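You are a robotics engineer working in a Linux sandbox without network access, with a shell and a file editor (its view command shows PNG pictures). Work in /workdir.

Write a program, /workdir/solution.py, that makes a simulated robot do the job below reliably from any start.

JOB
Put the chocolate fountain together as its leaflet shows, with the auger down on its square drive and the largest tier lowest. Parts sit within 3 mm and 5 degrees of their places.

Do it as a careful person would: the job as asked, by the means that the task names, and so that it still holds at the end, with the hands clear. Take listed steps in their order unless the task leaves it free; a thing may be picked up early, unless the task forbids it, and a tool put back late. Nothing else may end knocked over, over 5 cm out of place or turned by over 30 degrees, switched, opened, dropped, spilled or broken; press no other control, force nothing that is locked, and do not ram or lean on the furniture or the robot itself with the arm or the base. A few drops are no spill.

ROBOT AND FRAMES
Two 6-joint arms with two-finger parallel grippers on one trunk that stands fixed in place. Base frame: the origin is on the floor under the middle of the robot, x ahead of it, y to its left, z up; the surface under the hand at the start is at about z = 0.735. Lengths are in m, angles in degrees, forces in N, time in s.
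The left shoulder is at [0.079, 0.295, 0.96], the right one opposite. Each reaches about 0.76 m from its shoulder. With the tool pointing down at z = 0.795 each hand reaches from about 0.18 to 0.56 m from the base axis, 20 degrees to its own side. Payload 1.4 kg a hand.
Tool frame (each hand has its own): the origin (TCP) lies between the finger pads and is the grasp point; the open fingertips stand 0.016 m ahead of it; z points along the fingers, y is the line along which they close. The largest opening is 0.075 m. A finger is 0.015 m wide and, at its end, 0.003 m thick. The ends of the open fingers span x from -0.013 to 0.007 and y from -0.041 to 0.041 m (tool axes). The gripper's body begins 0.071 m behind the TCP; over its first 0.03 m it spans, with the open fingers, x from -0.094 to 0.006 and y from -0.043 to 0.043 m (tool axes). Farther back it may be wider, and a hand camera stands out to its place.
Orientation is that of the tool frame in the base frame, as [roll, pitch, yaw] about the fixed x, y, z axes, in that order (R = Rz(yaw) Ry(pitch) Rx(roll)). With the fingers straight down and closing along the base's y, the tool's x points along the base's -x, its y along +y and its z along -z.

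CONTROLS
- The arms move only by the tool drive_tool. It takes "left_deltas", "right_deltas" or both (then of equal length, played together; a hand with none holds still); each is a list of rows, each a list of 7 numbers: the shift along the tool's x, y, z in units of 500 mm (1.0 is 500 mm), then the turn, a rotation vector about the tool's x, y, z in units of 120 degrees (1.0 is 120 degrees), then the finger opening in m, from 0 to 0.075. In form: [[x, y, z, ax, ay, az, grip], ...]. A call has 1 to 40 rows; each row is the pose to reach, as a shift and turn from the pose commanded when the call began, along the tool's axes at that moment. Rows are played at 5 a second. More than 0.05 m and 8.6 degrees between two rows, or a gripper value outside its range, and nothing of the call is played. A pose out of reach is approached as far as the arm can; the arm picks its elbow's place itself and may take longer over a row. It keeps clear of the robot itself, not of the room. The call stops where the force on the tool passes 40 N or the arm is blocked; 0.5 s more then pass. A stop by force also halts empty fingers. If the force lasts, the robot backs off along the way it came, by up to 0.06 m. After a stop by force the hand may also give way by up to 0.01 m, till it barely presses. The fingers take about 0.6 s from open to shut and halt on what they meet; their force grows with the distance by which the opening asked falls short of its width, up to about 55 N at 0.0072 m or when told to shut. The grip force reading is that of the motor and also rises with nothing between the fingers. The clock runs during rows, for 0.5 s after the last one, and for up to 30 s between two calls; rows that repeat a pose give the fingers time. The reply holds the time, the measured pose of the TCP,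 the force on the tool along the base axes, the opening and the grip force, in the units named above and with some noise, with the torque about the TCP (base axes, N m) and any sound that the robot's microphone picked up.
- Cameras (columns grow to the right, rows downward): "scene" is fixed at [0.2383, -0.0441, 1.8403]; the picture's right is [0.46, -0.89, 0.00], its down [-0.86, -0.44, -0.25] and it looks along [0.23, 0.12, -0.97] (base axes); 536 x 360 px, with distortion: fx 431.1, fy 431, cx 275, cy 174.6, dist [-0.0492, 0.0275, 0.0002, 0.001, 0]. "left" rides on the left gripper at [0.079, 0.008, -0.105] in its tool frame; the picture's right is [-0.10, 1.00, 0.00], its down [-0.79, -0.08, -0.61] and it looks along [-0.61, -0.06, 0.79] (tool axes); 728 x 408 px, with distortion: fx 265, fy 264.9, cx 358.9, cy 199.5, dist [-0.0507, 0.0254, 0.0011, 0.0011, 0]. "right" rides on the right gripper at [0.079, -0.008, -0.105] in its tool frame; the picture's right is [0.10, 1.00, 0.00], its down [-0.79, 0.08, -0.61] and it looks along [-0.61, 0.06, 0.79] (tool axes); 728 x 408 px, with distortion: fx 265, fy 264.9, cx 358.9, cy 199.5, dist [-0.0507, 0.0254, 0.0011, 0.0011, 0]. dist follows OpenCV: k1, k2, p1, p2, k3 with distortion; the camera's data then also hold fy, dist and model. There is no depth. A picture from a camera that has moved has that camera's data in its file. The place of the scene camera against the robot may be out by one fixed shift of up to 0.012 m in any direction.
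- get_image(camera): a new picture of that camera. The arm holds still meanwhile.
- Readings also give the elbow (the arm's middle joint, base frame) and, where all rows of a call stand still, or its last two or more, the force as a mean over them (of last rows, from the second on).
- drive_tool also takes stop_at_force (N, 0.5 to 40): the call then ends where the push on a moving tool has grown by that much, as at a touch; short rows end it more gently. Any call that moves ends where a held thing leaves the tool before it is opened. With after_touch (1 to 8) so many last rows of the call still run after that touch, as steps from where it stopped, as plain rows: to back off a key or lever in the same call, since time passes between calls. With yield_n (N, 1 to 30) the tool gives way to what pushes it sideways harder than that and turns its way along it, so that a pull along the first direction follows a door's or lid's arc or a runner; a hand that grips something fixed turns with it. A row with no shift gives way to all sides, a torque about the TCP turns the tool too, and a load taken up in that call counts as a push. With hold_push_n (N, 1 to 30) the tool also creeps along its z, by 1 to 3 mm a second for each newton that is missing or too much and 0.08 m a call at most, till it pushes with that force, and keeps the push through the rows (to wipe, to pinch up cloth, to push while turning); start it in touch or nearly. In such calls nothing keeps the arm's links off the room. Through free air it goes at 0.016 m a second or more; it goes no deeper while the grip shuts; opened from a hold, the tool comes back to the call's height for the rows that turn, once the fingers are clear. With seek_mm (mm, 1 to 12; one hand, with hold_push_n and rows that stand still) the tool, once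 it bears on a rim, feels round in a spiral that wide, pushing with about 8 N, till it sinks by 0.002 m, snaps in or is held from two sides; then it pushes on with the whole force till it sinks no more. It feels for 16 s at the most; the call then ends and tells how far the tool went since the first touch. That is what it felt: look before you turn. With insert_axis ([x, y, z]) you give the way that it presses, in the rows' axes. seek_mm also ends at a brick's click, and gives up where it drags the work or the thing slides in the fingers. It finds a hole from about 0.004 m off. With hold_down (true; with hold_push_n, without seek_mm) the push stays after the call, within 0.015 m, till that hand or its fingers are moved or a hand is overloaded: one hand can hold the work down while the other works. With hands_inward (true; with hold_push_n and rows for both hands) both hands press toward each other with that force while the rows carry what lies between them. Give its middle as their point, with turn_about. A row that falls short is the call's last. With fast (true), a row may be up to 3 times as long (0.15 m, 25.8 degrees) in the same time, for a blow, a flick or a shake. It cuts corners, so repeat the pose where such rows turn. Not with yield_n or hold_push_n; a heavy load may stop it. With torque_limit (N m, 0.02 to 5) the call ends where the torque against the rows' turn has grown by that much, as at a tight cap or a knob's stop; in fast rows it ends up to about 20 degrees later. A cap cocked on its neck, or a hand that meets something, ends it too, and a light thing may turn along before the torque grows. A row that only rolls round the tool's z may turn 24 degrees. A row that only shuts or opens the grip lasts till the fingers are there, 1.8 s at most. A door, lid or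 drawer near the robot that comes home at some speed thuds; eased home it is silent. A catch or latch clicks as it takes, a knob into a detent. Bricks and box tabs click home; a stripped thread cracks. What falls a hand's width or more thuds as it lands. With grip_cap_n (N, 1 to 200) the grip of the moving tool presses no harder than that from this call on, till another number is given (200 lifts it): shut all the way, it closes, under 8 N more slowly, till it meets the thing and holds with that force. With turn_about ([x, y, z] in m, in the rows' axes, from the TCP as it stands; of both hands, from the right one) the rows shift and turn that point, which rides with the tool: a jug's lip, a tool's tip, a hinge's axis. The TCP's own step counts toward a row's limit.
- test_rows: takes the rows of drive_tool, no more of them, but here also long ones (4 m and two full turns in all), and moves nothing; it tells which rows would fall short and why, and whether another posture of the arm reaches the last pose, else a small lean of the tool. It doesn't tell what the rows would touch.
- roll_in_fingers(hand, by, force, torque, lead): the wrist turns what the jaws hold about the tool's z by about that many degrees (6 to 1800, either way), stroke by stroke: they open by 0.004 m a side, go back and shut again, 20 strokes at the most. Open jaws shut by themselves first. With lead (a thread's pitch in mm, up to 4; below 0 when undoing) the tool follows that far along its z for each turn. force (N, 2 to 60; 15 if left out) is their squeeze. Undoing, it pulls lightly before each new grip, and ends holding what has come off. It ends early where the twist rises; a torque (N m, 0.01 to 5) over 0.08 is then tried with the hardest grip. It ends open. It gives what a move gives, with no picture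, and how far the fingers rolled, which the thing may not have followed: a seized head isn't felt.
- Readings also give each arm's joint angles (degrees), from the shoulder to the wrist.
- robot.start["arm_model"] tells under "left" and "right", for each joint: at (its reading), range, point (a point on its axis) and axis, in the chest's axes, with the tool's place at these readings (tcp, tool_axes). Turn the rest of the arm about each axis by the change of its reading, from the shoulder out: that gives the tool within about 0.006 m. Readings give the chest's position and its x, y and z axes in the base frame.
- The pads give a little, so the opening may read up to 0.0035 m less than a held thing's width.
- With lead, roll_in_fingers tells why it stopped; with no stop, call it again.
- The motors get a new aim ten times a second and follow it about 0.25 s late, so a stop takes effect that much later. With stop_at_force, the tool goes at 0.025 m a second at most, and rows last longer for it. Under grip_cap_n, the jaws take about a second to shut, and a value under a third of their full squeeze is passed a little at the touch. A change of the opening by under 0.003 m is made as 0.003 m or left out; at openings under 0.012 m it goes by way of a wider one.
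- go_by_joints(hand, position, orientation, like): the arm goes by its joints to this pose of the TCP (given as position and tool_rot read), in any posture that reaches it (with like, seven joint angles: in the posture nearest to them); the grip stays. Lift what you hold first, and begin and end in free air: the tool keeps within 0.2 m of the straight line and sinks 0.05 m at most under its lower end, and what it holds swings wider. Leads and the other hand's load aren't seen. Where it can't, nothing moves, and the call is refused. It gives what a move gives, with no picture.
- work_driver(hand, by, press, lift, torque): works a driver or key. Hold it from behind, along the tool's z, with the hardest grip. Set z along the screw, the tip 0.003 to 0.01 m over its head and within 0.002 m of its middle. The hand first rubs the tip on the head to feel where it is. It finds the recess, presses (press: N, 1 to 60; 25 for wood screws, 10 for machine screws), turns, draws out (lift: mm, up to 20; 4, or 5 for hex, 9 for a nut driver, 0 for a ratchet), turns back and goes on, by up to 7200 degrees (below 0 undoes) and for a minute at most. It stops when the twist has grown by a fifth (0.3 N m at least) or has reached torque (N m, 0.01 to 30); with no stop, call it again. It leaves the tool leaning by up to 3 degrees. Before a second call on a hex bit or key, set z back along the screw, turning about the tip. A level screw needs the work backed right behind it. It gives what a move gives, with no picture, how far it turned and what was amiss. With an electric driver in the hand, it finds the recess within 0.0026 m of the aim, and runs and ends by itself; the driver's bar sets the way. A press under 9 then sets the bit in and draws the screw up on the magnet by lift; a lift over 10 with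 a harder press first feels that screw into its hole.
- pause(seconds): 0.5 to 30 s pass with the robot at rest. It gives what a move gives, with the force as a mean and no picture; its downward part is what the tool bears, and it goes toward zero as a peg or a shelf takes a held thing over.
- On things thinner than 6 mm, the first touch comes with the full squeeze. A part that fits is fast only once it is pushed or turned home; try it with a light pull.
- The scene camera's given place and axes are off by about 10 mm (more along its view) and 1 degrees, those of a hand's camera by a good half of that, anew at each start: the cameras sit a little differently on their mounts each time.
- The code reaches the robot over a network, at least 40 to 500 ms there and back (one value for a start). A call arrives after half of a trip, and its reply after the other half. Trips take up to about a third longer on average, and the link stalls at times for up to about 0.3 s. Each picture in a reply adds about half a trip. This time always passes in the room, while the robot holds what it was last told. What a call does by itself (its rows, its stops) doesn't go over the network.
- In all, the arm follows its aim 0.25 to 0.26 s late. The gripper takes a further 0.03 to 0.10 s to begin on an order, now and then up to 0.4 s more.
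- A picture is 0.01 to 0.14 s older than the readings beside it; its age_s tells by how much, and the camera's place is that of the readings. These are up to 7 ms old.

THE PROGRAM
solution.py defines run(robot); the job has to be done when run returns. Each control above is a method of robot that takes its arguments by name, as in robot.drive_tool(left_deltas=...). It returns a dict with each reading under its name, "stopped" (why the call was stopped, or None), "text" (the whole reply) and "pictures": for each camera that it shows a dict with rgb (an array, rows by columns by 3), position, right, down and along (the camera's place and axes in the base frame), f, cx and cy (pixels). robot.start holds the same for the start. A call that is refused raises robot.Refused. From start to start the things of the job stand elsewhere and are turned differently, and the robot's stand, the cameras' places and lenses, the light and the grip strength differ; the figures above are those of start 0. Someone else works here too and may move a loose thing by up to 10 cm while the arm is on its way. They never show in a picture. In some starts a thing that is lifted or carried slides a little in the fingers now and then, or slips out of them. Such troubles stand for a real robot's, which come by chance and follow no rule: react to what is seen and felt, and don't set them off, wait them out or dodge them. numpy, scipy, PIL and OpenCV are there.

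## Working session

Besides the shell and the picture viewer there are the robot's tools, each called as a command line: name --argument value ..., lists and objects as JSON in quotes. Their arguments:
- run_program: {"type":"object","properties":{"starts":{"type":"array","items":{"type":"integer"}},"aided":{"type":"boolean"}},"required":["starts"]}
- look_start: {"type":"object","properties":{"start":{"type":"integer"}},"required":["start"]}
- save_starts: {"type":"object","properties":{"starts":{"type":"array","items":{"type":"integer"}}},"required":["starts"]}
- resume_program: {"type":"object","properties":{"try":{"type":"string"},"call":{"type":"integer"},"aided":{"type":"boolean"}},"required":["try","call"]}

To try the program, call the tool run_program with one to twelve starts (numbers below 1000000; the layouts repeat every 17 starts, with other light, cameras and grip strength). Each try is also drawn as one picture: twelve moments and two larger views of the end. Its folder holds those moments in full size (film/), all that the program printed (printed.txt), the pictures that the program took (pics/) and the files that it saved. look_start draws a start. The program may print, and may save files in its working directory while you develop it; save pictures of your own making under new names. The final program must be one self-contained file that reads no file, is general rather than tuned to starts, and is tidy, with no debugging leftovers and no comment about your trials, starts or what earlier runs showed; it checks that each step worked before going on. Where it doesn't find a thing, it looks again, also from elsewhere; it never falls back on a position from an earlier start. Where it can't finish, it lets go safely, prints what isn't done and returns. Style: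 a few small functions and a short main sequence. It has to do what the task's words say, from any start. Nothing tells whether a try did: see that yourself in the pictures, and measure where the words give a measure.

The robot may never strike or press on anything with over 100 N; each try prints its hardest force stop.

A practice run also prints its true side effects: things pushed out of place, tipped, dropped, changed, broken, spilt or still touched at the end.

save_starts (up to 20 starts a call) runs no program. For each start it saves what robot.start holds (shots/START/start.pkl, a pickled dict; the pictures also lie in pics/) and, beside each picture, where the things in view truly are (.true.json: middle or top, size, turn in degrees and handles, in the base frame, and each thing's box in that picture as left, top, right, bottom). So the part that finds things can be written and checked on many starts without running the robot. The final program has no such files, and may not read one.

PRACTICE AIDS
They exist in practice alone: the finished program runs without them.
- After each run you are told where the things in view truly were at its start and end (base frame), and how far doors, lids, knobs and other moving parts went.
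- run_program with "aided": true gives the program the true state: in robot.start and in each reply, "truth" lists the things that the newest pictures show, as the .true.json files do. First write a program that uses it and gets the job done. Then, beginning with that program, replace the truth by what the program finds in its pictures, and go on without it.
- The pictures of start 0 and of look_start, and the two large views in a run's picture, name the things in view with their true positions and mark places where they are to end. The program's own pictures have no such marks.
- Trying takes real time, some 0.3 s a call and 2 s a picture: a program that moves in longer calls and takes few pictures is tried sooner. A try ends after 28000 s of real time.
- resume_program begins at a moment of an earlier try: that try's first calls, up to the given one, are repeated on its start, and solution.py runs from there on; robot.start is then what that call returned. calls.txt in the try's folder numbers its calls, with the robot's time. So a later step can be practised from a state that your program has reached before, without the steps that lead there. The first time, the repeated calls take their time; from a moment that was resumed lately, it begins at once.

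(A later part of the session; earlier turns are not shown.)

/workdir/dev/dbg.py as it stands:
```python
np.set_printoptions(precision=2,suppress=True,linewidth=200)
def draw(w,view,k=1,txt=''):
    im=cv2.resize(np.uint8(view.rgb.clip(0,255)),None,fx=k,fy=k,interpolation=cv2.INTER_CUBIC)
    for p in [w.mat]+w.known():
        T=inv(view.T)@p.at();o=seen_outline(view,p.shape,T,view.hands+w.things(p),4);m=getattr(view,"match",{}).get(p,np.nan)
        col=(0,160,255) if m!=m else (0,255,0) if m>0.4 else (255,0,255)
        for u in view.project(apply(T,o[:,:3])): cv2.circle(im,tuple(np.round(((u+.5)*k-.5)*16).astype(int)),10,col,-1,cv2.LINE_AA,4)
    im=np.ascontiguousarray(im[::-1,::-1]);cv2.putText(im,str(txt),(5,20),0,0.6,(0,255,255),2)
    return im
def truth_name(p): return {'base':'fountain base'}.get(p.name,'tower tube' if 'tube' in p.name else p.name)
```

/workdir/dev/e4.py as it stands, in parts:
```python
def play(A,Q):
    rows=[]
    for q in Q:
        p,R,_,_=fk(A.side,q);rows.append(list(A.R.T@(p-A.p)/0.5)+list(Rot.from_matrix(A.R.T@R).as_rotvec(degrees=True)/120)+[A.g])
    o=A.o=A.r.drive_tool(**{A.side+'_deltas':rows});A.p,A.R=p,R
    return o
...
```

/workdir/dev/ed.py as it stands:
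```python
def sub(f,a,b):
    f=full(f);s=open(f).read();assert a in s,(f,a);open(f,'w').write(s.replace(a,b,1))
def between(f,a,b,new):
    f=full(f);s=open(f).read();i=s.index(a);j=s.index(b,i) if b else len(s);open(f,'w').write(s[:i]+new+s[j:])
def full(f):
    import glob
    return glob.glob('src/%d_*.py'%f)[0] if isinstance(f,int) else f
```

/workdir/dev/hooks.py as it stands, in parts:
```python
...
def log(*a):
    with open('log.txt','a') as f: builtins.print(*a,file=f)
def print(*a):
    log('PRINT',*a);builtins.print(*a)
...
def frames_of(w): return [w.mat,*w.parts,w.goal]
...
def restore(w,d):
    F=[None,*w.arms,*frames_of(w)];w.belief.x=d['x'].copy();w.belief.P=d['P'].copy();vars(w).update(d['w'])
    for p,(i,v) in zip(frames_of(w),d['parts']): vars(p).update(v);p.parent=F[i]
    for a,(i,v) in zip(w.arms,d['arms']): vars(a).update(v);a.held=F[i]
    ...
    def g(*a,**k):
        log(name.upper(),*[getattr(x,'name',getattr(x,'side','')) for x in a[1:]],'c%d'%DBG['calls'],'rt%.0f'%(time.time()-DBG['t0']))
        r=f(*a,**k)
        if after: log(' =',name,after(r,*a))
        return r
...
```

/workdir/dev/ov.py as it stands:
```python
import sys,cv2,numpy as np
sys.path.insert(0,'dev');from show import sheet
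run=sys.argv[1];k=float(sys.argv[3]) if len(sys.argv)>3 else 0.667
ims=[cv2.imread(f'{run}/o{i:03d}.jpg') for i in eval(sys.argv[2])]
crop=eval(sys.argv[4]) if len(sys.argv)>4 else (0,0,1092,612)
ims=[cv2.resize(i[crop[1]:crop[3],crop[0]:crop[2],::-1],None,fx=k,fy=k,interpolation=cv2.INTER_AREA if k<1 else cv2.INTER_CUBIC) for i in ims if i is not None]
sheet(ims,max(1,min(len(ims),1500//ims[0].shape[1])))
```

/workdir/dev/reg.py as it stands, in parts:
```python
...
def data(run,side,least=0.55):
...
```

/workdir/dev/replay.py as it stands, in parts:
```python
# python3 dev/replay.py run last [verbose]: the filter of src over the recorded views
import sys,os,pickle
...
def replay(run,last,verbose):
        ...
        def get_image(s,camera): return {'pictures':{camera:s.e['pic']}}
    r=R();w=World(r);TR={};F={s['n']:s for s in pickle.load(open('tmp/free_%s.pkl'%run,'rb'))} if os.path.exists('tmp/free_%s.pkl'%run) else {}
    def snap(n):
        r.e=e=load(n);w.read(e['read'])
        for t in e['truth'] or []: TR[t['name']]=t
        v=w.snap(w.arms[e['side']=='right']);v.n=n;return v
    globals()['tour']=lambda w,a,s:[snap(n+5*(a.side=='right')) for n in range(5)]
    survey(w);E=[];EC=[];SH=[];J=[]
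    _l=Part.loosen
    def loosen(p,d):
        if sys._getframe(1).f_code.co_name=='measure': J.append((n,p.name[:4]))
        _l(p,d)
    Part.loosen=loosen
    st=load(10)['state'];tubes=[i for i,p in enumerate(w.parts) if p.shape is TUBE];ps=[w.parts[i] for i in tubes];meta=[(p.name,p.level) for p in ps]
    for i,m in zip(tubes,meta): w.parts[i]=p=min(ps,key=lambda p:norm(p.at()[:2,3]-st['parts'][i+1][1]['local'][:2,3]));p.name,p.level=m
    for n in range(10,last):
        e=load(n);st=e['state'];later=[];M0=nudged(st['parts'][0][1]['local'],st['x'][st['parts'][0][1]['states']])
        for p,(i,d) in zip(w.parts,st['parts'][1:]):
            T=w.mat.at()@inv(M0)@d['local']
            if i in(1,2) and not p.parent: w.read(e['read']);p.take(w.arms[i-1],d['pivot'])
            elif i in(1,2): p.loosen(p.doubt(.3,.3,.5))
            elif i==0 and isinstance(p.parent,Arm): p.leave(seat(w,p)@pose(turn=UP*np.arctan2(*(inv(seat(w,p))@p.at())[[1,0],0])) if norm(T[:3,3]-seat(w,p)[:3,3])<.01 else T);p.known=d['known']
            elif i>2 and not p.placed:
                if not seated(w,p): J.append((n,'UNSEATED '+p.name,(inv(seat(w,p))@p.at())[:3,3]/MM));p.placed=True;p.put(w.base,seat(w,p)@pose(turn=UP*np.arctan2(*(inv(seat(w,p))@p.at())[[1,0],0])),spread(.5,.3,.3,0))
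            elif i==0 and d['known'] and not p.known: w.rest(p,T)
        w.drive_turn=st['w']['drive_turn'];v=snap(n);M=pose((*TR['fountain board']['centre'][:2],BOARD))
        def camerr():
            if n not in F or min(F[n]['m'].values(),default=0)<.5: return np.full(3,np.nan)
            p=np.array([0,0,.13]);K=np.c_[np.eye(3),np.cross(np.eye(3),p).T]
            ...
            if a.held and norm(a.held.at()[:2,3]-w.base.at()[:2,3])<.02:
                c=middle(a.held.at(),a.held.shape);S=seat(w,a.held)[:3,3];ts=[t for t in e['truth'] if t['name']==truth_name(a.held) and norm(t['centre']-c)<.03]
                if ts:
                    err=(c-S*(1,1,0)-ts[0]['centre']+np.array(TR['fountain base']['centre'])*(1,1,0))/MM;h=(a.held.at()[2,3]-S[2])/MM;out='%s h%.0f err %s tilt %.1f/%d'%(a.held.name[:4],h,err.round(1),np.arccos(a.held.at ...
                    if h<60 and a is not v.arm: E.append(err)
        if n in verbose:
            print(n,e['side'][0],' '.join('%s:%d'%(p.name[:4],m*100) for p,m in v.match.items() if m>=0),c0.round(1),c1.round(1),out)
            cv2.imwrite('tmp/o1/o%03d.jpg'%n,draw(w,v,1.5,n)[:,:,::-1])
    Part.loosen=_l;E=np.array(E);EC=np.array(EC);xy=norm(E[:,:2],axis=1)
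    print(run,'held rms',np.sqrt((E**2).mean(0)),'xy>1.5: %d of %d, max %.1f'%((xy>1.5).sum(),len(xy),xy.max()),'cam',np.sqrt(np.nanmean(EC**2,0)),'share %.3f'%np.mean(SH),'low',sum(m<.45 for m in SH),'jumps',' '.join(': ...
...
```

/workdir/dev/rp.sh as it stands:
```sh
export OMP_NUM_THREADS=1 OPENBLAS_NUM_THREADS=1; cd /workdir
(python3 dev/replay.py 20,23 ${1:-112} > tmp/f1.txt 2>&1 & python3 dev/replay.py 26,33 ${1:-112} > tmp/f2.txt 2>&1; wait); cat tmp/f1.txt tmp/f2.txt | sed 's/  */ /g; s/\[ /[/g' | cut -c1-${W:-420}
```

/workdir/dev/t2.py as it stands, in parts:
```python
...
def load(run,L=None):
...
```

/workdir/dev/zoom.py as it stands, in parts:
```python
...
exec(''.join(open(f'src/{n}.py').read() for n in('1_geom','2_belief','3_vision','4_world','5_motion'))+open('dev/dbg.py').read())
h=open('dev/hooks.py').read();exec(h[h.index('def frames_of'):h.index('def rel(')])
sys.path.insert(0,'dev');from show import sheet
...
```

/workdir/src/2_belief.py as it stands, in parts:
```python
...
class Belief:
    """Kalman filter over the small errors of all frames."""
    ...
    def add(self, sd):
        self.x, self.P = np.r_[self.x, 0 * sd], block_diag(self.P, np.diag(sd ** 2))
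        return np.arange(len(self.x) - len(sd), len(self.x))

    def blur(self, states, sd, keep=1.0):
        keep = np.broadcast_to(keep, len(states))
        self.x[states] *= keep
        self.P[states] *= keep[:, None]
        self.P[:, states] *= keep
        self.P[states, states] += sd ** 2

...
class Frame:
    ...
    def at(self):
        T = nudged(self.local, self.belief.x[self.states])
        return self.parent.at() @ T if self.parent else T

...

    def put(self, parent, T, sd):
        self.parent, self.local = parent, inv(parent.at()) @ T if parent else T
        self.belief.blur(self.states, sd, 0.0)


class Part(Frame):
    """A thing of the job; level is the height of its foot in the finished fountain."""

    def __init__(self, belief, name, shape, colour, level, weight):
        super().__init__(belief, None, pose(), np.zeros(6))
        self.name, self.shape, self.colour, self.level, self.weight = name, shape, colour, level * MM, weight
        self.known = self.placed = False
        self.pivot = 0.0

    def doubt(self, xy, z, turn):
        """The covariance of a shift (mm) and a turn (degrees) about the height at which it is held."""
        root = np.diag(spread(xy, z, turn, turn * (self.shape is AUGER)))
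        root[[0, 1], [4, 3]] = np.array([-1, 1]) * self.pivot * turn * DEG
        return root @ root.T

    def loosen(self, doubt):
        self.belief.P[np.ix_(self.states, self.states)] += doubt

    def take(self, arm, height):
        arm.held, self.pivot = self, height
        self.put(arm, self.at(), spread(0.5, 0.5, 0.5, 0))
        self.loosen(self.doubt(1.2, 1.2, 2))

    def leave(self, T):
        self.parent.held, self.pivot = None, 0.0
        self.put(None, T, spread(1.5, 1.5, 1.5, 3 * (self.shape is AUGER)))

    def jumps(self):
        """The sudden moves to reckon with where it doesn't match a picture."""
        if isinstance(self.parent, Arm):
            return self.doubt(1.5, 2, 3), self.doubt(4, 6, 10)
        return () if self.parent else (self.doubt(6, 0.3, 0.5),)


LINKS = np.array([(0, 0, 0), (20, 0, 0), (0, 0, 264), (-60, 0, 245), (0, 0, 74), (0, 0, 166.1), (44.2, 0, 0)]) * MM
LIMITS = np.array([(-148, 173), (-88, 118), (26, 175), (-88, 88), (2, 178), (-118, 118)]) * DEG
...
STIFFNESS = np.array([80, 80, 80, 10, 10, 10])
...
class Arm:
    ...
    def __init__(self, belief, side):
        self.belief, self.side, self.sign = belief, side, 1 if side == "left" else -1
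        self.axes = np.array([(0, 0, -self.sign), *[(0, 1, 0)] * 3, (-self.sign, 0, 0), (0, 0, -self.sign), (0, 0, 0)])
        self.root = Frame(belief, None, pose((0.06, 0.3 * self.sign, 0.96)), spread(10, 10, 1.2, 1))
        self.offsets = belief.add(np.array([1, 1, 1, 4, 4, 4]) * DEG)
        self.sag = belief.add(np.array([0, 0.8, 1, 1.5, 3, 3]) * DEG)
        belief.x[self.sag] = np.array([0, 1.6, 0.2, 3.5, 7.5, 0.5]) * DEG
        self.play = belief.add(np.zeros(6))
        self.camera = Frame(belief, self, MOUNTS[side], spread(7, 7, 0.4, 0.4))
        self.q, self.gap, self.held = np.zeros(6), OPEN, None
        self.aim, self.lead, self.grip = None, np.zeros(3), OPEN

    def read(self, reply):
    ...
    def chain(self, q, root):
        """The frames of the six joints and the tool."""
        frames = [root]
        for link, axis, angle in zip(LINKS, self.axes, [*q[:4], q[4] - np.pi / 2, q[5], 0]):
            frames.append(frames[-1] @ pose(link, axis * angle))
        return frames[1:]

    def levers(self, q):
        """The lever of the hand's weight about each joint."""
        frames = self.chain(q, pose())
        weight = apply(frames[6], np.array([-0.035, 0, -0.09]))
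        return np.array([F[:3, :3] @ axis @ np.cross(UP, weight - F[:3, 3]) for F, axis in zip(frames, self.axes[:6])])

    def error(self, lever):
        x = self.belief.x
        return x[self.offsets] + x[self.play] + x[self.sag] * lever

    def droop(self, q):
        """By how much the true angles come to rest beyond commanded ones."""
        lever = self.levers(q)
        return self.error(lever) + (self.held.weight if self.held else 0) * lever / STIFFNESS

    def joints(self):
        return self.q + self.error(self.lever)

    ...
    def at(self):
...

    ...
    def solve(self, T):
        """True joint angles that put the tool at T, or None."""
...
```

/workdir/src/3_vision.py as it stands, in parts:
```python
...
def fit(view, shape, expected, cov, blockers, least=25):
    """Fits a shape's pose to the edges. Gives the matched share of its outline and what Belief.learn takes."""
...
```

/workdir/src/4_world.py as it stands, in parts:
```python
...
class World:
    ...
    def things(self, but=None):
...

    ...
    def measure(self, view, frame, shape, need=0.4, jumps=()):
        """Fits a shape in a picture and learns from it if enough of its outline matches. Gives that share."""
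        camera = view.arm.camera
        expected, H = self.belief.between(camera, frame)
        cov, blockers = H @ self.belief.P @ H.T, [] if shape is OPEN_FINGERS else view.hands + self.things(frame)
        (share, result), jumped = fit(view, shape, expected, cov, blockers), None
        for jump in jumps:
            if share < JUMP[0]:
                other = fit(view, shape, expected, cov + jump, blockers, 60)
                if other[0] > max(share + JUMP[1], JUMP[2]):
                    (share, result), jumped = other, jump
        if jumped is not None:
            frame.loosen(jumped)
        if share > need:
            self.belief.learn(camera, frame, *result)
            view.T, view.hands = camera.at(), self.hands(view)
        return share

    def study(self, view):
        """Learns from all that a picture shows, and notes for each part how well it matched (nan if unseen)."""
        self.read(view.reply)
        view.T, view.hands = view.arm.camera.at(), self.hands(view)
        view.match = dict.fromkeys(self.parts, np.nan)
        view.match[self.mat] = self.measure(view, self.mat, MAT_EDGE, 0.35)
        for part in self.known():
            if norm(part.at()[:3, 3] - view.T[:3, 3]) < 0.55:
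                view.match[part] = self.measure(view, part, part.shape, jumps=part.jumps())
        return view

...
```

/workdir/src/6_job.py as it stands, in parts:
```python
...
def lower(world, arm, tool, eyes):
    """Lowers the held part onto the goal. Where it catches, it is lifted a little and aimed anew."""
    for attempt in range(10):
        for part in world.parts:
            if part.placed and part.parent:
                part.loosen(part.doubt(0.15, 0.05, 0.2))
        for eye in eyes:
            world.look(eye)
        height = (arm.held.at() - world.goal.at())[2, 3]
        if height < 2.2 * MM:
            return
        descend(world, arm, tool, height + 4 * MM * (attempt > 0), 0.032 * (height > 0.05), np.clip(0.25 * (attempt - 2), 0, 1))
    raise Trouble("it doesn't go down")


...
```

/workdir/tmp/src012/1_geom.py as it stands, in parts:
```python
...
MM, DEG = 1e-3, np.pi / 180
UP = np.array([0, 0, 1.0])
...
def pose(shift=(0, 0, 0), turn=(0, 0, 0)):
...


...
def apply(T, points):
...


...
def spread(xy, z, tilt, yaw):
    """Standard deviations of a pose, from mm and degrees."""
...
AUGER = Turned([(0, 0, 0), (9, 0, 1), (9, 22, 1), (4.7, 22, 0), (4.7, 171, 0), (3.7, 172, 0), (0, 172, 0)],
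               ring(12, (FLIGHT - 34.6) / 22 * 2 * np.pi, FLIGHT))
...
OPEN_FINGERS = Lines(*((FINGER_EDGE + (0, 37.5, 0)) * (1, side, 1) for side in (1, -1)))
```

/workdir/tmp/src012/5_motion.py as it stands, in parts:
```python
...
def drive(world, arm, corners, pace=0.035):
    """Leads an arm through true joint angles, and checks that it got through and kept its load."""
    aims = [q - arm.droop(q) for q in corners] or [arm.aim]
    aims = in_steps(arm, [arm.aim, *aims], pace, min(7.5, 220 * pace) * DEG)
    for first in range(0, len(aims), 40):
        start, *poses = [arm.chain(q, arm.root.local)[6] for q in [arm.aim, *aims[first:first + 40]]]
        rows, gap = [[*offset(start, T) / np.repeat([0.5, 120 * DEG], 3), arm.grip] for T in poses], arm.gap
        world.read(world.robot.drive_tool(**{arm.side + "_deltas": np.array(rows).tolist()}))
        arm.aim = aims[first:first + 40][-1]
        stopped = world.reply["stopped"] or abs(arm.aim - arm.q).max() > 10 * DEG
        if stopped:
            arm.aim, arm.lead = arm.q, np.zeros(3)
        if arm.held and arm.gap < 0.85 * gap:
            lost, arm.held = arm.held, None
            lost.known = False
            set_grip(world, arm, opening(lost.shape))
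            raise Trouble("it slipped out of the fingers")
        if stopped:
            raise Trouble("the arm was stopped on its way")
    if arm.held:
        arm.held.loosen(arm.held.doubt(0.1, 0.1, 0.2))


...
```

View /workdir/tmp/a.png

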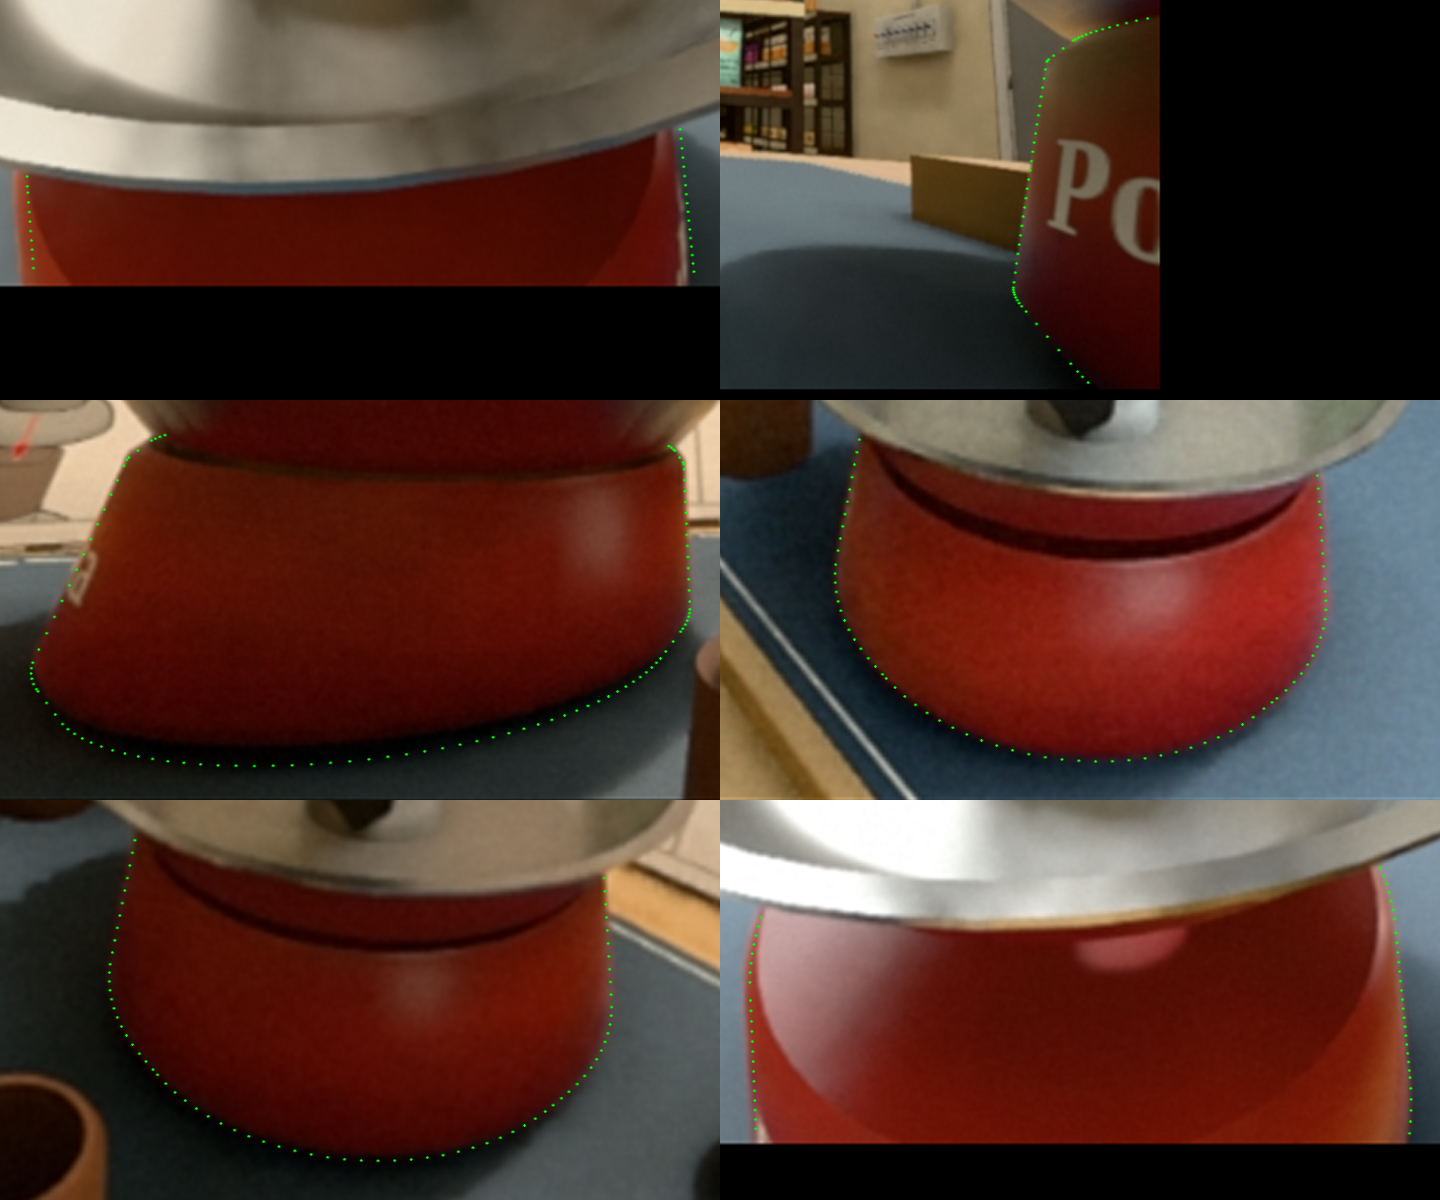

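```bash
cd /workdir && export OMP_NUM_THREADS=1 OPENBLAS_NUM_THREADS=1; rm -f tmp/o1; mkdir -p tmp/o1; cat > tmp/r4.py <<'E'
exec(open('dev/reg.py').read().split("if __name__")[0])
from scipy.optimize import minimize
D=[]
for run in ['012_start20','012_start23','012_start26','012_start33']:
  for side in('left','right'):
    S,B,a,P0=data(run,side);S=[s for i,s in enumerate(S) if i==0 or abs(s['q']-S[i-1]['q']).max()>.3*DEG]
    for s in S:
        s['y']=s['r']+s['H']@B.x;F=a.chain(s['q'],pose());h=F[0][:3,0];s['el']=(F[2][:3,3]-F[1][:3,3])@h;s['fo']=(F[3][:3,3]-F[2][:3,3])@h
        s['lt']=np.array([G[:3,:3]@ax@np.cross(UP,F[6][:3,3]-G[:3,3]) for G,ax in zip(F,a.axes[:6])])
        s['ly']=np.array([G[:3,:3]@ax@np.cross(UP,F[6][:3,1]) for G,ax in zip(F,a.axes[:6])])
        s['lx']=np.array([G[:3,:3]@ax@np.cross(UP,F[6][:3,0]) for G,ax in zip(F,a.axes[:6])])
        C=inv(F[6]@a.camera.local);s['fr']=[C@G for G in F]
    base=[*a.root.states,*a.offsets,*a.camera.states];D.append((run[-2:]+side[0],S,base,np.diag(P0)[base]**.5))
def J(s,v): return s['Hq']*v*DEG
def link(s,i,k,sd): return np.r_[s['fr'][i][:3,k],0,0,0][:,None]*sd*MM
def twist(s,i,k,sd): G=s['fr'][i];return np.r_[np.cross(G[:3,k],-G[:3,3]),G[:3,k]][:,None]*sd*DEG
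def score(f,show=False,play=(.13,.05,.04,.05,.04,.04),k=.7):
    tot=0
    for name,S,base,sd in D:
        H=np.vstack([np.c_[s['H'][:,base]*sd,f(s)] for s in S]);r=np.concatenate([s['y'] for s in S])
        K=H@H.T+block_diag(*[s['R']*k*k+J(s,play)@J(s,play).T for s in S]);L=np.linalg.cholesky(K);tot+=np.log(np.diag(L)).sum()+.5*(np.linalg.solve(L,r)**2).sum()
        if show: x=H.T@np.linalg.solve(K,r);print(name,'root',x[:6]*sd[:6]/spread(1,1,1,1),'x',x[18:])
    return tot
sag=lambda s:J(s,s['lever']*[0,2,2,5,7,7])
if __name__=='__main__':
    b=score(sag,1)
    def t(n,g,**k): print(n,round(score(lambda s:np.c_[sag(s),g(s)],**k)-b,1))
    for j in range(1,6):
        for l0 in (.003,.01,.03): t('backlash %d %g'%(j+1,l0),lambda s:J(s,np.tanh(s['lever']/l0)*.3)[:,j:j+1])
    t('elbow mass',lambda s:J(s,s['el']*2)[:,1:2]);t('fore mass',lambda s:J(s,s['fo']*2)[:,1:3])
    t('held',lambda s:J(s,s['lt']*s['held']*np.array([0,.2,.2,.5,.5,0])))
    t('aim-q',lambda s:J(s,np.clip((s['aim']-s['q'])/DEG,-2,2)*.1*(s['n']>9)))
    t('com',lambda s:np.c_[J(s,s['lx']*.2),J(s,s['ly']*.2)])
    t('gain',lambda s:J(s,s['q']*.3))
    for i in range(6):
        print(i,[round(score(lambda s:np.c_[sag(s),link(s,i,k,2)])-b,1) for k in range(3)],[round(score(lambda s:np.c_[sag(s),twist(s,i,k,.4)])-b,1) for k in range(3)])
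E
python3 tmp/r4.py | sed 's/  */ /g; s/\[ /[/g; s/np.float64//g'
```

```text
20l root [7.93 2.78 -2.8 0.08 -0.64 0.18] x [0. 1.18 -0.21 0.84 1.36 -0.21]
20r root [27.43 1.05 -8.37 -0.31 -0.25 -0.18] x [0. 0.89 -0.08 0.84 0.61 -0.14]
23l root [5.27 2.54 -2.05 0.13 -1.12 0.18] x [0. 0.66 0.29 0.47 1.23 0.54]
23r root [3.51 2.3 -5.9 0.14 -0.85 0.12] x [0. 0.9 -0.14 0.72 1.25 0.11]
26l root [16.34 2.92 -4.14 -0. -0.95 -0.01] x [0. 1.27 -0.23 0.82 0.58 0.02]
26r root [-2.63 -2.84 -0.72 -0.03 -0.98 -0.1 ] x [0. 0.57 -0.31 0.81 1.4 -0.08]
33l root [14.08 3.79 -1.79 -0.19 -1.3 0.17] x [0. 0.43 0.09 0.8 1.08 0.08]
33r root [-5.33 -1.69 0.43 -0.02 -0.99 -0.34] x [0. 0.88 0.07 0.42 0.96 -0.17]
backlash 2 0.003 0.3
backlash 2 0.01 0.3
backlash 2 0.03 0.3
backlash 3 0.003 0.3
backlash 3 0.01 0.3
backlash 3 0.03 0.3
backlash 4 0.003 -3.6
backlash 4 0.01 -6.7
backlash 4 0.03 -10.1
backlash 5 0.003 -11.0
backlash 5 0.01 -15.5
backlash 5 0.03 -9.9
backlash 6 0.003 -3.1
backlash 6 0.01 -1.6
backlash 6 0.03 -0.3
elbow mass -28.0
fore mass -11.9
held -7.7
aim-q -13.4
com -0.4
gain -19.5
0 [(3.3), (-17.0), (-0.4)] [(4.5), (-3.0), (-0.0)]
1 [(-3.7), (-17.0), (-21.3)] [(10.2), (-2.9), (-1.6)]
2 [(-17.3), (-17.0), (-13.0)] [(4.4), (-5.2), (6.7)]
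3 [(-2.6), (-17.0), (0.4)] [(-20.3), (-0.4), (0.2)]
4 [(-2.6), (2.0), (0.2)] [(-1.1), (-2.0), (0.0)]
5 [(0.1), (0.2), (0.2)] [(1.2), (-2.0), (0.0)]
```

```bash
cd /workdir && export OMP_NUM_THREADS=1 OPENBLAS_NUM_THREADS=1; cat > tmp/r5.py <<'E'
exec(open('tmp/r4.py').read().split("if __name__=='__main__':\n    b=")[0])
T={}
for j in range(3,6):
    for l0 in (.003,.01,.03): T['backlash %d %g'%(j+1,l0)]=lambda s,j=j,l0=l0:J(s,np.tanh(s['lever']/l0)*.3)[:,j:j+1]
T['elbow']=lambda s:J(s,s['el']*2)[:,1:2];T['fore']=lambda s:J(s,s['fo']*2)[:,1:3]
T['held']=lambda s:J(s,s['lt']*s['held']*np.array([0,.15,.15,.4,.4,0])).sum(1,keepdims=True)
for j in range(6):
    T['aim%d'%(j+1)]=lambda s,j=j:J(s,np.clip((s['aim']-s['q'])/DEG,-2,2)*.1*(s['n']>9))[:,j:j+1]
    T['gain%d'%(j+1)]=lambda s,j=j:J(s,s['q']*.3)[:,j:j+1]
    for k in range(3): T['link%d%d'%(j,k)]=lambda s,j=j,k=k:link(s,j,k,2);T['twist%d%d'%(j,k)]=lambda s,j=j,k=k:twist(s,j,k,.4)
cur=[sag,T['elbow']];b=score(lambda s:np.hstack([g(s) for g in cur]))
for it in range(7):
    for _,S,_,_ in D:
        for s in S: s['cur']=np.hstack([g(s) for g in cur])
    R=sorted((score(lambda s:np.c_[s['cur'],g(s)])-b,n) for n,g in T.items());print([(n,round(float(x),1)) for x,n in R[:4]]);cur.append(T[R[0][1]]);b+=R[0][0]
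f=lambda s:np.hstack([g(s) for g in cur]);score(f,1)
p=minimize(lambda p:score(f,play=np.exp(p[:6]),k=np.exp(p[6])),np.log([.13,.05,.04,.05,.04,.04,.7]),method='L-BFGS-B',options=dict(eps=1e-3,maxiter=8)).x;print(np.exp(p))
E
python3 tmp/r5.py | sed 's/  */ /g; s/\[ /[/g; s/np.float64//g'
```

```text
[('backlash 5 0.01', -15.1), ('link12', -13.0), ('twist30', -11.9), ('backlash 5 0.003', -11.0)]
[('link12', -13.8), ('twist30', -8.1), ('fore', -7.3), ('aim5', -6.8)]
[('aim5', -8.8), ('twist30', -8.7), ('backlash 4 0.03', -8.2), ('backlash 4 0.01', -4.8)]
[('twist30', -9.5), ('backlash 4 0.03', -8.6), ('backlash 4 0.01', -5.3), ('link21', -4.7)]
[('backlash 4 0.03', -7.6), ('backlash 4 0.01', -4.3), ('link20', -3.9), ('fore', -3.4)]
[('link20', -4.8), ('backlash 6 0.003', -2.6), ('twist01', -2.5), ('twist11', -2.5)]
[('backlash 6 0.003', -2.6), ('twist51', -2.1), ('backlash 6 0.01', -1.2), ('twist01', -1.0)]
20l root [8.27 2.69 -2.5 0.13 -0.59 0.21] x [0. 0.19 0.23 0.5 0.54 -0. 0.74 0.27 0.14 -0.42 0.68 0.49 1.04 -0.06]
20r root [27.15 0.72 -6.67 -0.34 -0.17 -0.21] x [0. 0.44 0.21 0.74 -0.39 -0.03 0.43 0.85 0.35 0.9 -1.34 0.31 -0.48 -0.38]
23l root [5.22 2.1 -1.39 0.16 -1.11 0.15] x [0. -0. 0.9 0.29 0.48 0.06 0.68 0.34 0.22 -0.37 -1.4 0.27 -0.01 1.01]
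23r root [4.32 2.76 -5.7 0.11 -0.8 0.13] x [0. 0.73 -0.6 0.43 -0.08 -0.01 -0.07 0.47 0.51 -2.18 0.42 0.64 1.12 -0.17]
26l root [16.12 3.27 -4.05 0.02 -1. 0.01] x [0. 0.47 -0.14 0.13 -0.24 0.04 0.32 0.46 0.64 0.3 0.17 1.15 1.18 0.59]
26r root [-2.55 -3.08 -0.56 -0.09 -0.9 -0.14] x [0. 0.2 -0.16 0.56 1.38 0.01 0.39 -0.04 0.32 -0.6 -0.87 0.43 -0.22 0.08]
33l root [14.59 3.53 -0.56 -0.16 -1.25 0.18] x [0. 0.5 -0.17 0.36 0.94 0.05 0.31 0.16 -0.95 0.33 -0.19 0.7 0.92 0.65]
33r root [-5.43 -2. 0.33 -0.03 -1.01 -0.36] x [0. 0.63 0.13 0.33 0.63 -0.11 0.1 0.33 0.28 -0.23 -0.89 0.25 0.13 -1.52]
[0.11 0.05 0.04 0.06 0.05 0.04 0.71]
```

```bash
cd /workdir && export OMP_NUM_THREADS=1 OPENBLAS_NUM_THREADS=1; python3 - <<'E'
exec(open('dev/ed.py').read())
between(2,"    def put(self, parent, T, sd):","LINKS =",'''    def put(self, parent, T, sd):
        self.parent, self.local = parent, inv(parent.at()) @ T if parent else T
        self.belief.blur(self.states, sd, 0.0)

    def doubt(self, xy, z, tilt=0.0, yaw=0.0, pivot=0.0):
        """The covariance of all states for a shift (mm) of this frame and a turn (degrees) about a height."""
        root = np.diag(spread(xy, z, tilt, yaw))
        root[[0, 1], [4, 3]] = np.array([-1, 1]) * pivot * tilt * DEG
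        root = np.eye(len(self.belief.x))[:, self.states] @ root
        return root @ root.T


class Part(Frame):
    """A thing of the job; level is the height of its foot in the finished fountain."""

    def __init__(self, belief, name, shape, colour, level, weight):
        super().__init__(belief, None, pose(), np.zeros(6))
        self.name, self.shape, self.colour, self.level, self.weight = name, shape, colour, level * MM, weight
        self.known = self.placed = False
        self.pivot = 0.0

    def wobble(self, xy, z, turn):
        """The doubt from a shift, and a turn about the height at which it is held or about its foot."""
        return self.doubt(xy, z, turn, turn * (self.shape is AUGER), self.pivot)

    def loosen(self, xy, z, turn):
        self.belief.P += self.wobble(xy, z, turn)

    def take(self, arm, height):
        arm.held, self.pivot = self, height
        self.put(arm, self.at(), spread(0.5, 0.5, 0.5, 0))
        self.loosen(1.2, 1.2, 2)

    def leave(self, T):
        self.parent.held, self.pivot = None, 0.0
        self.put(None, T, spread(1.5, 1.5, 1.5, 3 * (self.shape is AUGER)))

    def jumps(self, eye):
        """The sudden moves to reckon with where it doesn't match the picture of an arm's camera."""
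        if isinstance(self.parent, Arm):
            return self.wobble(1.5, 2, 3), self.wobble(4, 6, 10)
        if self.shape is AUGER:
            return self.wobble(1, 1, 3),
        return (self.parent or self).doubt(5, 0.2) + eye.root.doubt(1.5, 1.5),


''')
between(2,"        self.sag = belief.add","        self.play =","""        self.sag = belief.add(np.array([0, 1.2, 1.5, 3, 5, 3, 0, 1.2, 1.2, 0.25, 0.2, 0.2]) * DEG)
""")
between(2,"    def levers(self, q):","    def joints(self)",'''    def levers(self, q):
        """The lever of the hand's weight about each joint; then the links' own, and the side of the wrist's play."""
        frames = self.chain(q, pose())
        weight = apply(frames[6], np.array([-0.035, 0, -0.09]))
        hand = np.array([F[:3, :3] @ axis @ np.cross(UP, weight - F[:3, 3]) for F, axis in zip(frames, self.axes[:6])])
        return np.array([hand, [0, *-np.diff(hand[1:4]), *np.tanh(hand[3:] / (0.03, 0.01, 0.005))]])

    def error(self, levers):
        x = self.belief.x
        return x[self.offsets] + x[self.play] + (x[self.sag].reshape(2, 6) * levers).sum(0)

    def droop(self, q):
        """By how much the true angles come to rest beyond commanded ones."""
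        levers = self.levers(q)
        return self.error(levers) + (self.held.weight if self.held else 0) * levers[0] / STIFFNESS

''')
between(4,"        cov, blockers = H @","        if share > need:",'''        blockers, doubts = [] if shape is OPEN_FINGERS else view.hands + self.things(frame), self.belief.P
        share, result = fit(view, shape, expected, H @ doubts @ H.T, blockers)
        for jump in jumps:
            if share < 0.5:
                other = fit(view, shape, expected, H @ (doubts + jump) @ H.T, blockers, 60)
                if other[0] > max(share + 0.2, 0.52):
                    (share, result), self.belief.P = other, doubts + jump
''')
sub(4,"part.jumps()","part.jumps(view.arm)")
sub(5,"arm.held.loosen(arm.held.doubt(0.1, 0.1, 0.2))","arm.held.loosen(0.1, 0.1, 0.2)")
sub(6,"part.loosen(part.doubt(0.15, 0.05, 0.2))","part.loosen(0.15, 0.05, 0.2)")
R='dev/replay.py'
between(R,"    _l=Part.loosen","    st=load(10)","""    _l=Belief.learn
    def learn(b,a,p,*r):
        if sys._getframe(1).f_locals['doubts'] is not b.P: J.append((n,p.name[:4]))
        _l(b,a,p,*r)
    Belief.learn=learn
""")
sub(R,"Part.loosen=_l","Belief.learn=_l");sub(R,"p.loosen(p.doubt(.3,.3,.5))","p.loosen(.3,.3,.5)")
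sub('dev/hooks.py',"    F=[None,*w.arms,*frames_of(w)];w.belief.x=d['x'].copy()","    F=[None,*w.arms,*frames_of(w)];w.belief.x=d['x'].copy()")
E
time bash dev/rp.sh
```

```text
012_start20 held rms [0.52 0.63 0.4 ] xy>1.5: 0 of 14, max 1.3 cam [1.02 0.59] share 0.835 low 12 jumps 67:auge 97:auge 99:auge 110:auge
012_start23 held rms [0.52 0.65 0.43] xy>1.5: 0 of 21, max 1.4 cam [1.09 0.62] share 0.794 low 11 jumps 27:basi 76:auge 78:auge 86:auge 97:larg
012_start26 held rms [0.87 1.15 1.23] xy>1.5: 10 of 32, max 3.1 cam [1.49 1.29] share 0.820 low 3 jumps 21:crow 47:auge 60:auge 65:auge 67:auge
012_start33 held rms [0.5 0.54 0.44] xy>1.5: 0 of 17, max 1.3 cam [1.15 0.72] share 0.787 low 17 jumps 43:auge 49:auge 50:lowe 51:auge 51:lowe 57:auge 59:auge 61:lowe 88:larg 90:larg 92:larg
real	1m58.919s
user	3m44.731s
sys	0m0.728s
```

```bash
cd /workdir && export OMP_NUM_THREADS=1 OPENBLAS_NUM_THREADS=1; python3 dev/replay.py 26 112 "[26,27,32]+list(range(50,112))" | sed 's/  */ /g; s/\[ /[/g; s/\[nan nan nan\]//g' | grep err | cut -c1-150;  python3 dev/ov.py tmp/o1 "[26,27,32,61]" 0.68
```

```text
26 r auge:55 mat:97   auge h33 err [-0.2 -1.5 0.3] tilt 1.2/2
27 l basi:89 auge:64 medi:87 mat:90   auge h33 err [-0.1 -1.4 0.3] tilt 1.2/2
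32 r auge:52 midd:87 mat:95   auge h18 err [0.1 -1.7 0. ] tilt 1.1/1
50 r auge:56 midd:89 mat:97   auge h16 err [-0.2 -0.5 -1.4] tilt 0.7/1
51 l basi:86 auge:67 medi:88 smal:82 mat:75 [-0.7 0.1 0.1] [-0.7 0.1 0.1] auge h16 err [0.2 -0.8 -1.2] tilt 0.7/0
52 r auge:53 midd:88 mat:99   auge h17 err [-0.4 -0.1 -1.2] tilt 0.8/1
53 l basi:87 auge:66 medi:89 smal:82 mat:76 [-0.8 0.1 0.1] [-0.8 0.1 0.1] auge h17 err [-0. -0.3 -1. ] tilt 0.8/1
54 r auge:50 midd:87 mat:99   auge h16 err [1.8 1.9 -1.7] tilt 1.1/1
55 l basi:86 auge:57 medi:90 smal:83 mat:75 [-0.8 0.1 0.1] [-0.8 0.1 0.1] auge h16 err [1.2 0.2 -1.9] tilt 0.2/1
56 r auge:51 mat:98   auge h17 err [1.4 2.2 -1.2] tilt 2.3/1
57 l basi:85 auge:65 medi:91 smal:82 mat:70   auge h16 err [0.9 0.3 -1.6] tilt 1.2/1
58 r auge:48 midd:89 mat:99   auge h17 err [1.9 2.5 -1. ] tilt 1.8/1
59 l basi:86 auge:56 medi:91 smal:82 mat:74 [-0.7 0.2 0.2] [-0.7 0.2 0.2] auge h16 err [1.1 0.6 -1.5] tilt 0.8/1
60 r auge:63 mat:98   auge h16 err [-0.8 -0.3 -1.8] tilt 0.5/0
61 l basi:84 auge:66 medi:89 smal:83 mat:67   auge h16 err [0.1 -0.3 -1.2] tilt 0.2/0
62 r auge:36   auge h15 err [3.6 1.1 -1.1] tilt 2.2/1
63 l basi:85 auge:66 medi:90 smal:81 mat:73   auge h13 err [2.6 -1.4 -2.8] tilt 1.5/1
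64 r auge:36 midd:89 mat:98   auge h4 err [4.1 5.1 -1.6] tilt 2.8/2
65 l basi:87 auge:58 medi:91 smal:83 mat:74 [-0.7 0.3 0.1] [-0.8 0.3 0.1] auge h4 err [1.6 -0.8 -2.2] tilt 1.8/2
66 r auge:41   auge h28 err [3.5 1.5 -0.8] tilt 0.3/3
67 l basi:86 auge:68 medi:93 mat:90   auge h26 err [2.2 -2.2 -2.5] tilt 2.9/3
68 r auge:46   auge h16 err [0.3 -0.2 -1.8] tilt 1.4/1
69 l basi:87 auge:61 medi:91 mat:89   auge h16 err [0.5 -1.3 -1.8] tilt 1.3/1
70 r auge:47   auge h16 err [0.2 -1. -1.3] tilt 1.2/1
71 l basi:87 auge:61 medi:92 mat:90   auge h16 err [0.5 -1.7 -1.4] tilt 1.2/1
72 r auge:41   auge h17 err [2. -1.1 -1.1] tilt 1.7/1
73 l basi:88 auge:65 medi:92 mat:90   auge h16 err [1.6 -1.6 -1.6] tilt 1.3/1
74 r auge:42   auge h0 err [2.1 -0.5 -1.4] tilt 1.5/1
75 l basi:84 auge:63 medi:92 mat:90   auge h-1 err [1. -1.5 -2.2] tilt 0.8/1
83 r auge:54 lowe:87   lowe h174 err [0.1 -1.4 1.5] tilt 0.3/0
84 l basi:62 auge:49 lowe:64 larg:75 medi:90 smal:73 mat:66 [-2. 0.3 -0.5] [-1.2 1.1 0.1] lowe h174 err [0.1 -1.4 1.6] tilt 0.4/0
85 r basi:71 auge:62 lowe:92 mat:95 [-0.2 1.2 0.7] [-0.3 1.2 0.4] lowe h32 err [-0.1 -1. 0.8] tilt 0.6/0
86 l basi:59 auge:59 lowe:70 larg:77 medi:89 smal:72 mat:63 [-1.1 1. 0. ] [-1. 1.2 0.1] lowe h33 err [-0.3 -1.2 1.1] tilt 0.5/0
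87 r basi:67 auge:72 lowe:92 midd:53 mat:99 [-0.1 1.2 0.6] [-0.2 1.3 0.4] lowe h1 err [-0. -1.1 0.8] tilt 0.7/1
88 l basi:60 auge:48 lowe:77 larg:76 medi:89 smal:78 mat:58 [-0.6 1.4 0. ] [-0.6 1.4 0.1] lowe h1 err [-0. -1.1 0.8] tilt 0.7/1
96 r auge:80 larg:69   larg h155 err [-0.5 -1.1 1.1] tilt 0.7/1
97 l basi:68 auge:59 lowe:84 larg:65 medi:92 mat:93 [-0.6 1.4 0. ] [-0.9 1. 0.2] larg h155 err [-0.4 -0.7 1.2] tilt 0.8/1
98 r basi:81 auge:51 lowe:92 larg:79 mat:94 [0.2 1.2 0.6] [-0.1 1.4 0.3] larg h30 err [-0. -0.8 0.1] tilt 0.5/1
99 l basi:73 auge:63 larg:81 medi:91 mat:90 [-1.7 0.5 0.8] [-1.3 1.1 0.5] larg h30 err [-0.1 -0.8 0. ] tilt 0.7/1
100 r basi:80 auge:60 lowe:100 larg:76 mat:80 [0.2 0.6 -0.1] [-0.2 1.1 0. ] larg h22 err [-0.3 -0.4 -0.2] tilt 1.0/0
101 l basi:73 auge:45 larg:77 medi:91 mat:83 [-1. 0.8 0.5] [-1.1 0.7 0.4] larg h22 err [-0.3 -0.4 -0.2] tilt 0.7/0
102 r basi:66 auge:61 lowe:91 larg:71 mat:96 [-0.2 0.9 0. ] [-0.3 1. 0.1] larg h1 err [-0.2 -0.3 0.2] tilt 0.7/2
103 l basi:74 auge:52 larg:72 medi:93 mat:68 [-1. 0.6 0.5] [-0.9 0.6 0.5] larg h0 err [-0.3 -0.2 -0.1] tilt 1.1/2
111 r auge:27 midd:81 mat:99   midd h125 err [-0. -1. 0.1] tilt 0.2/0
```

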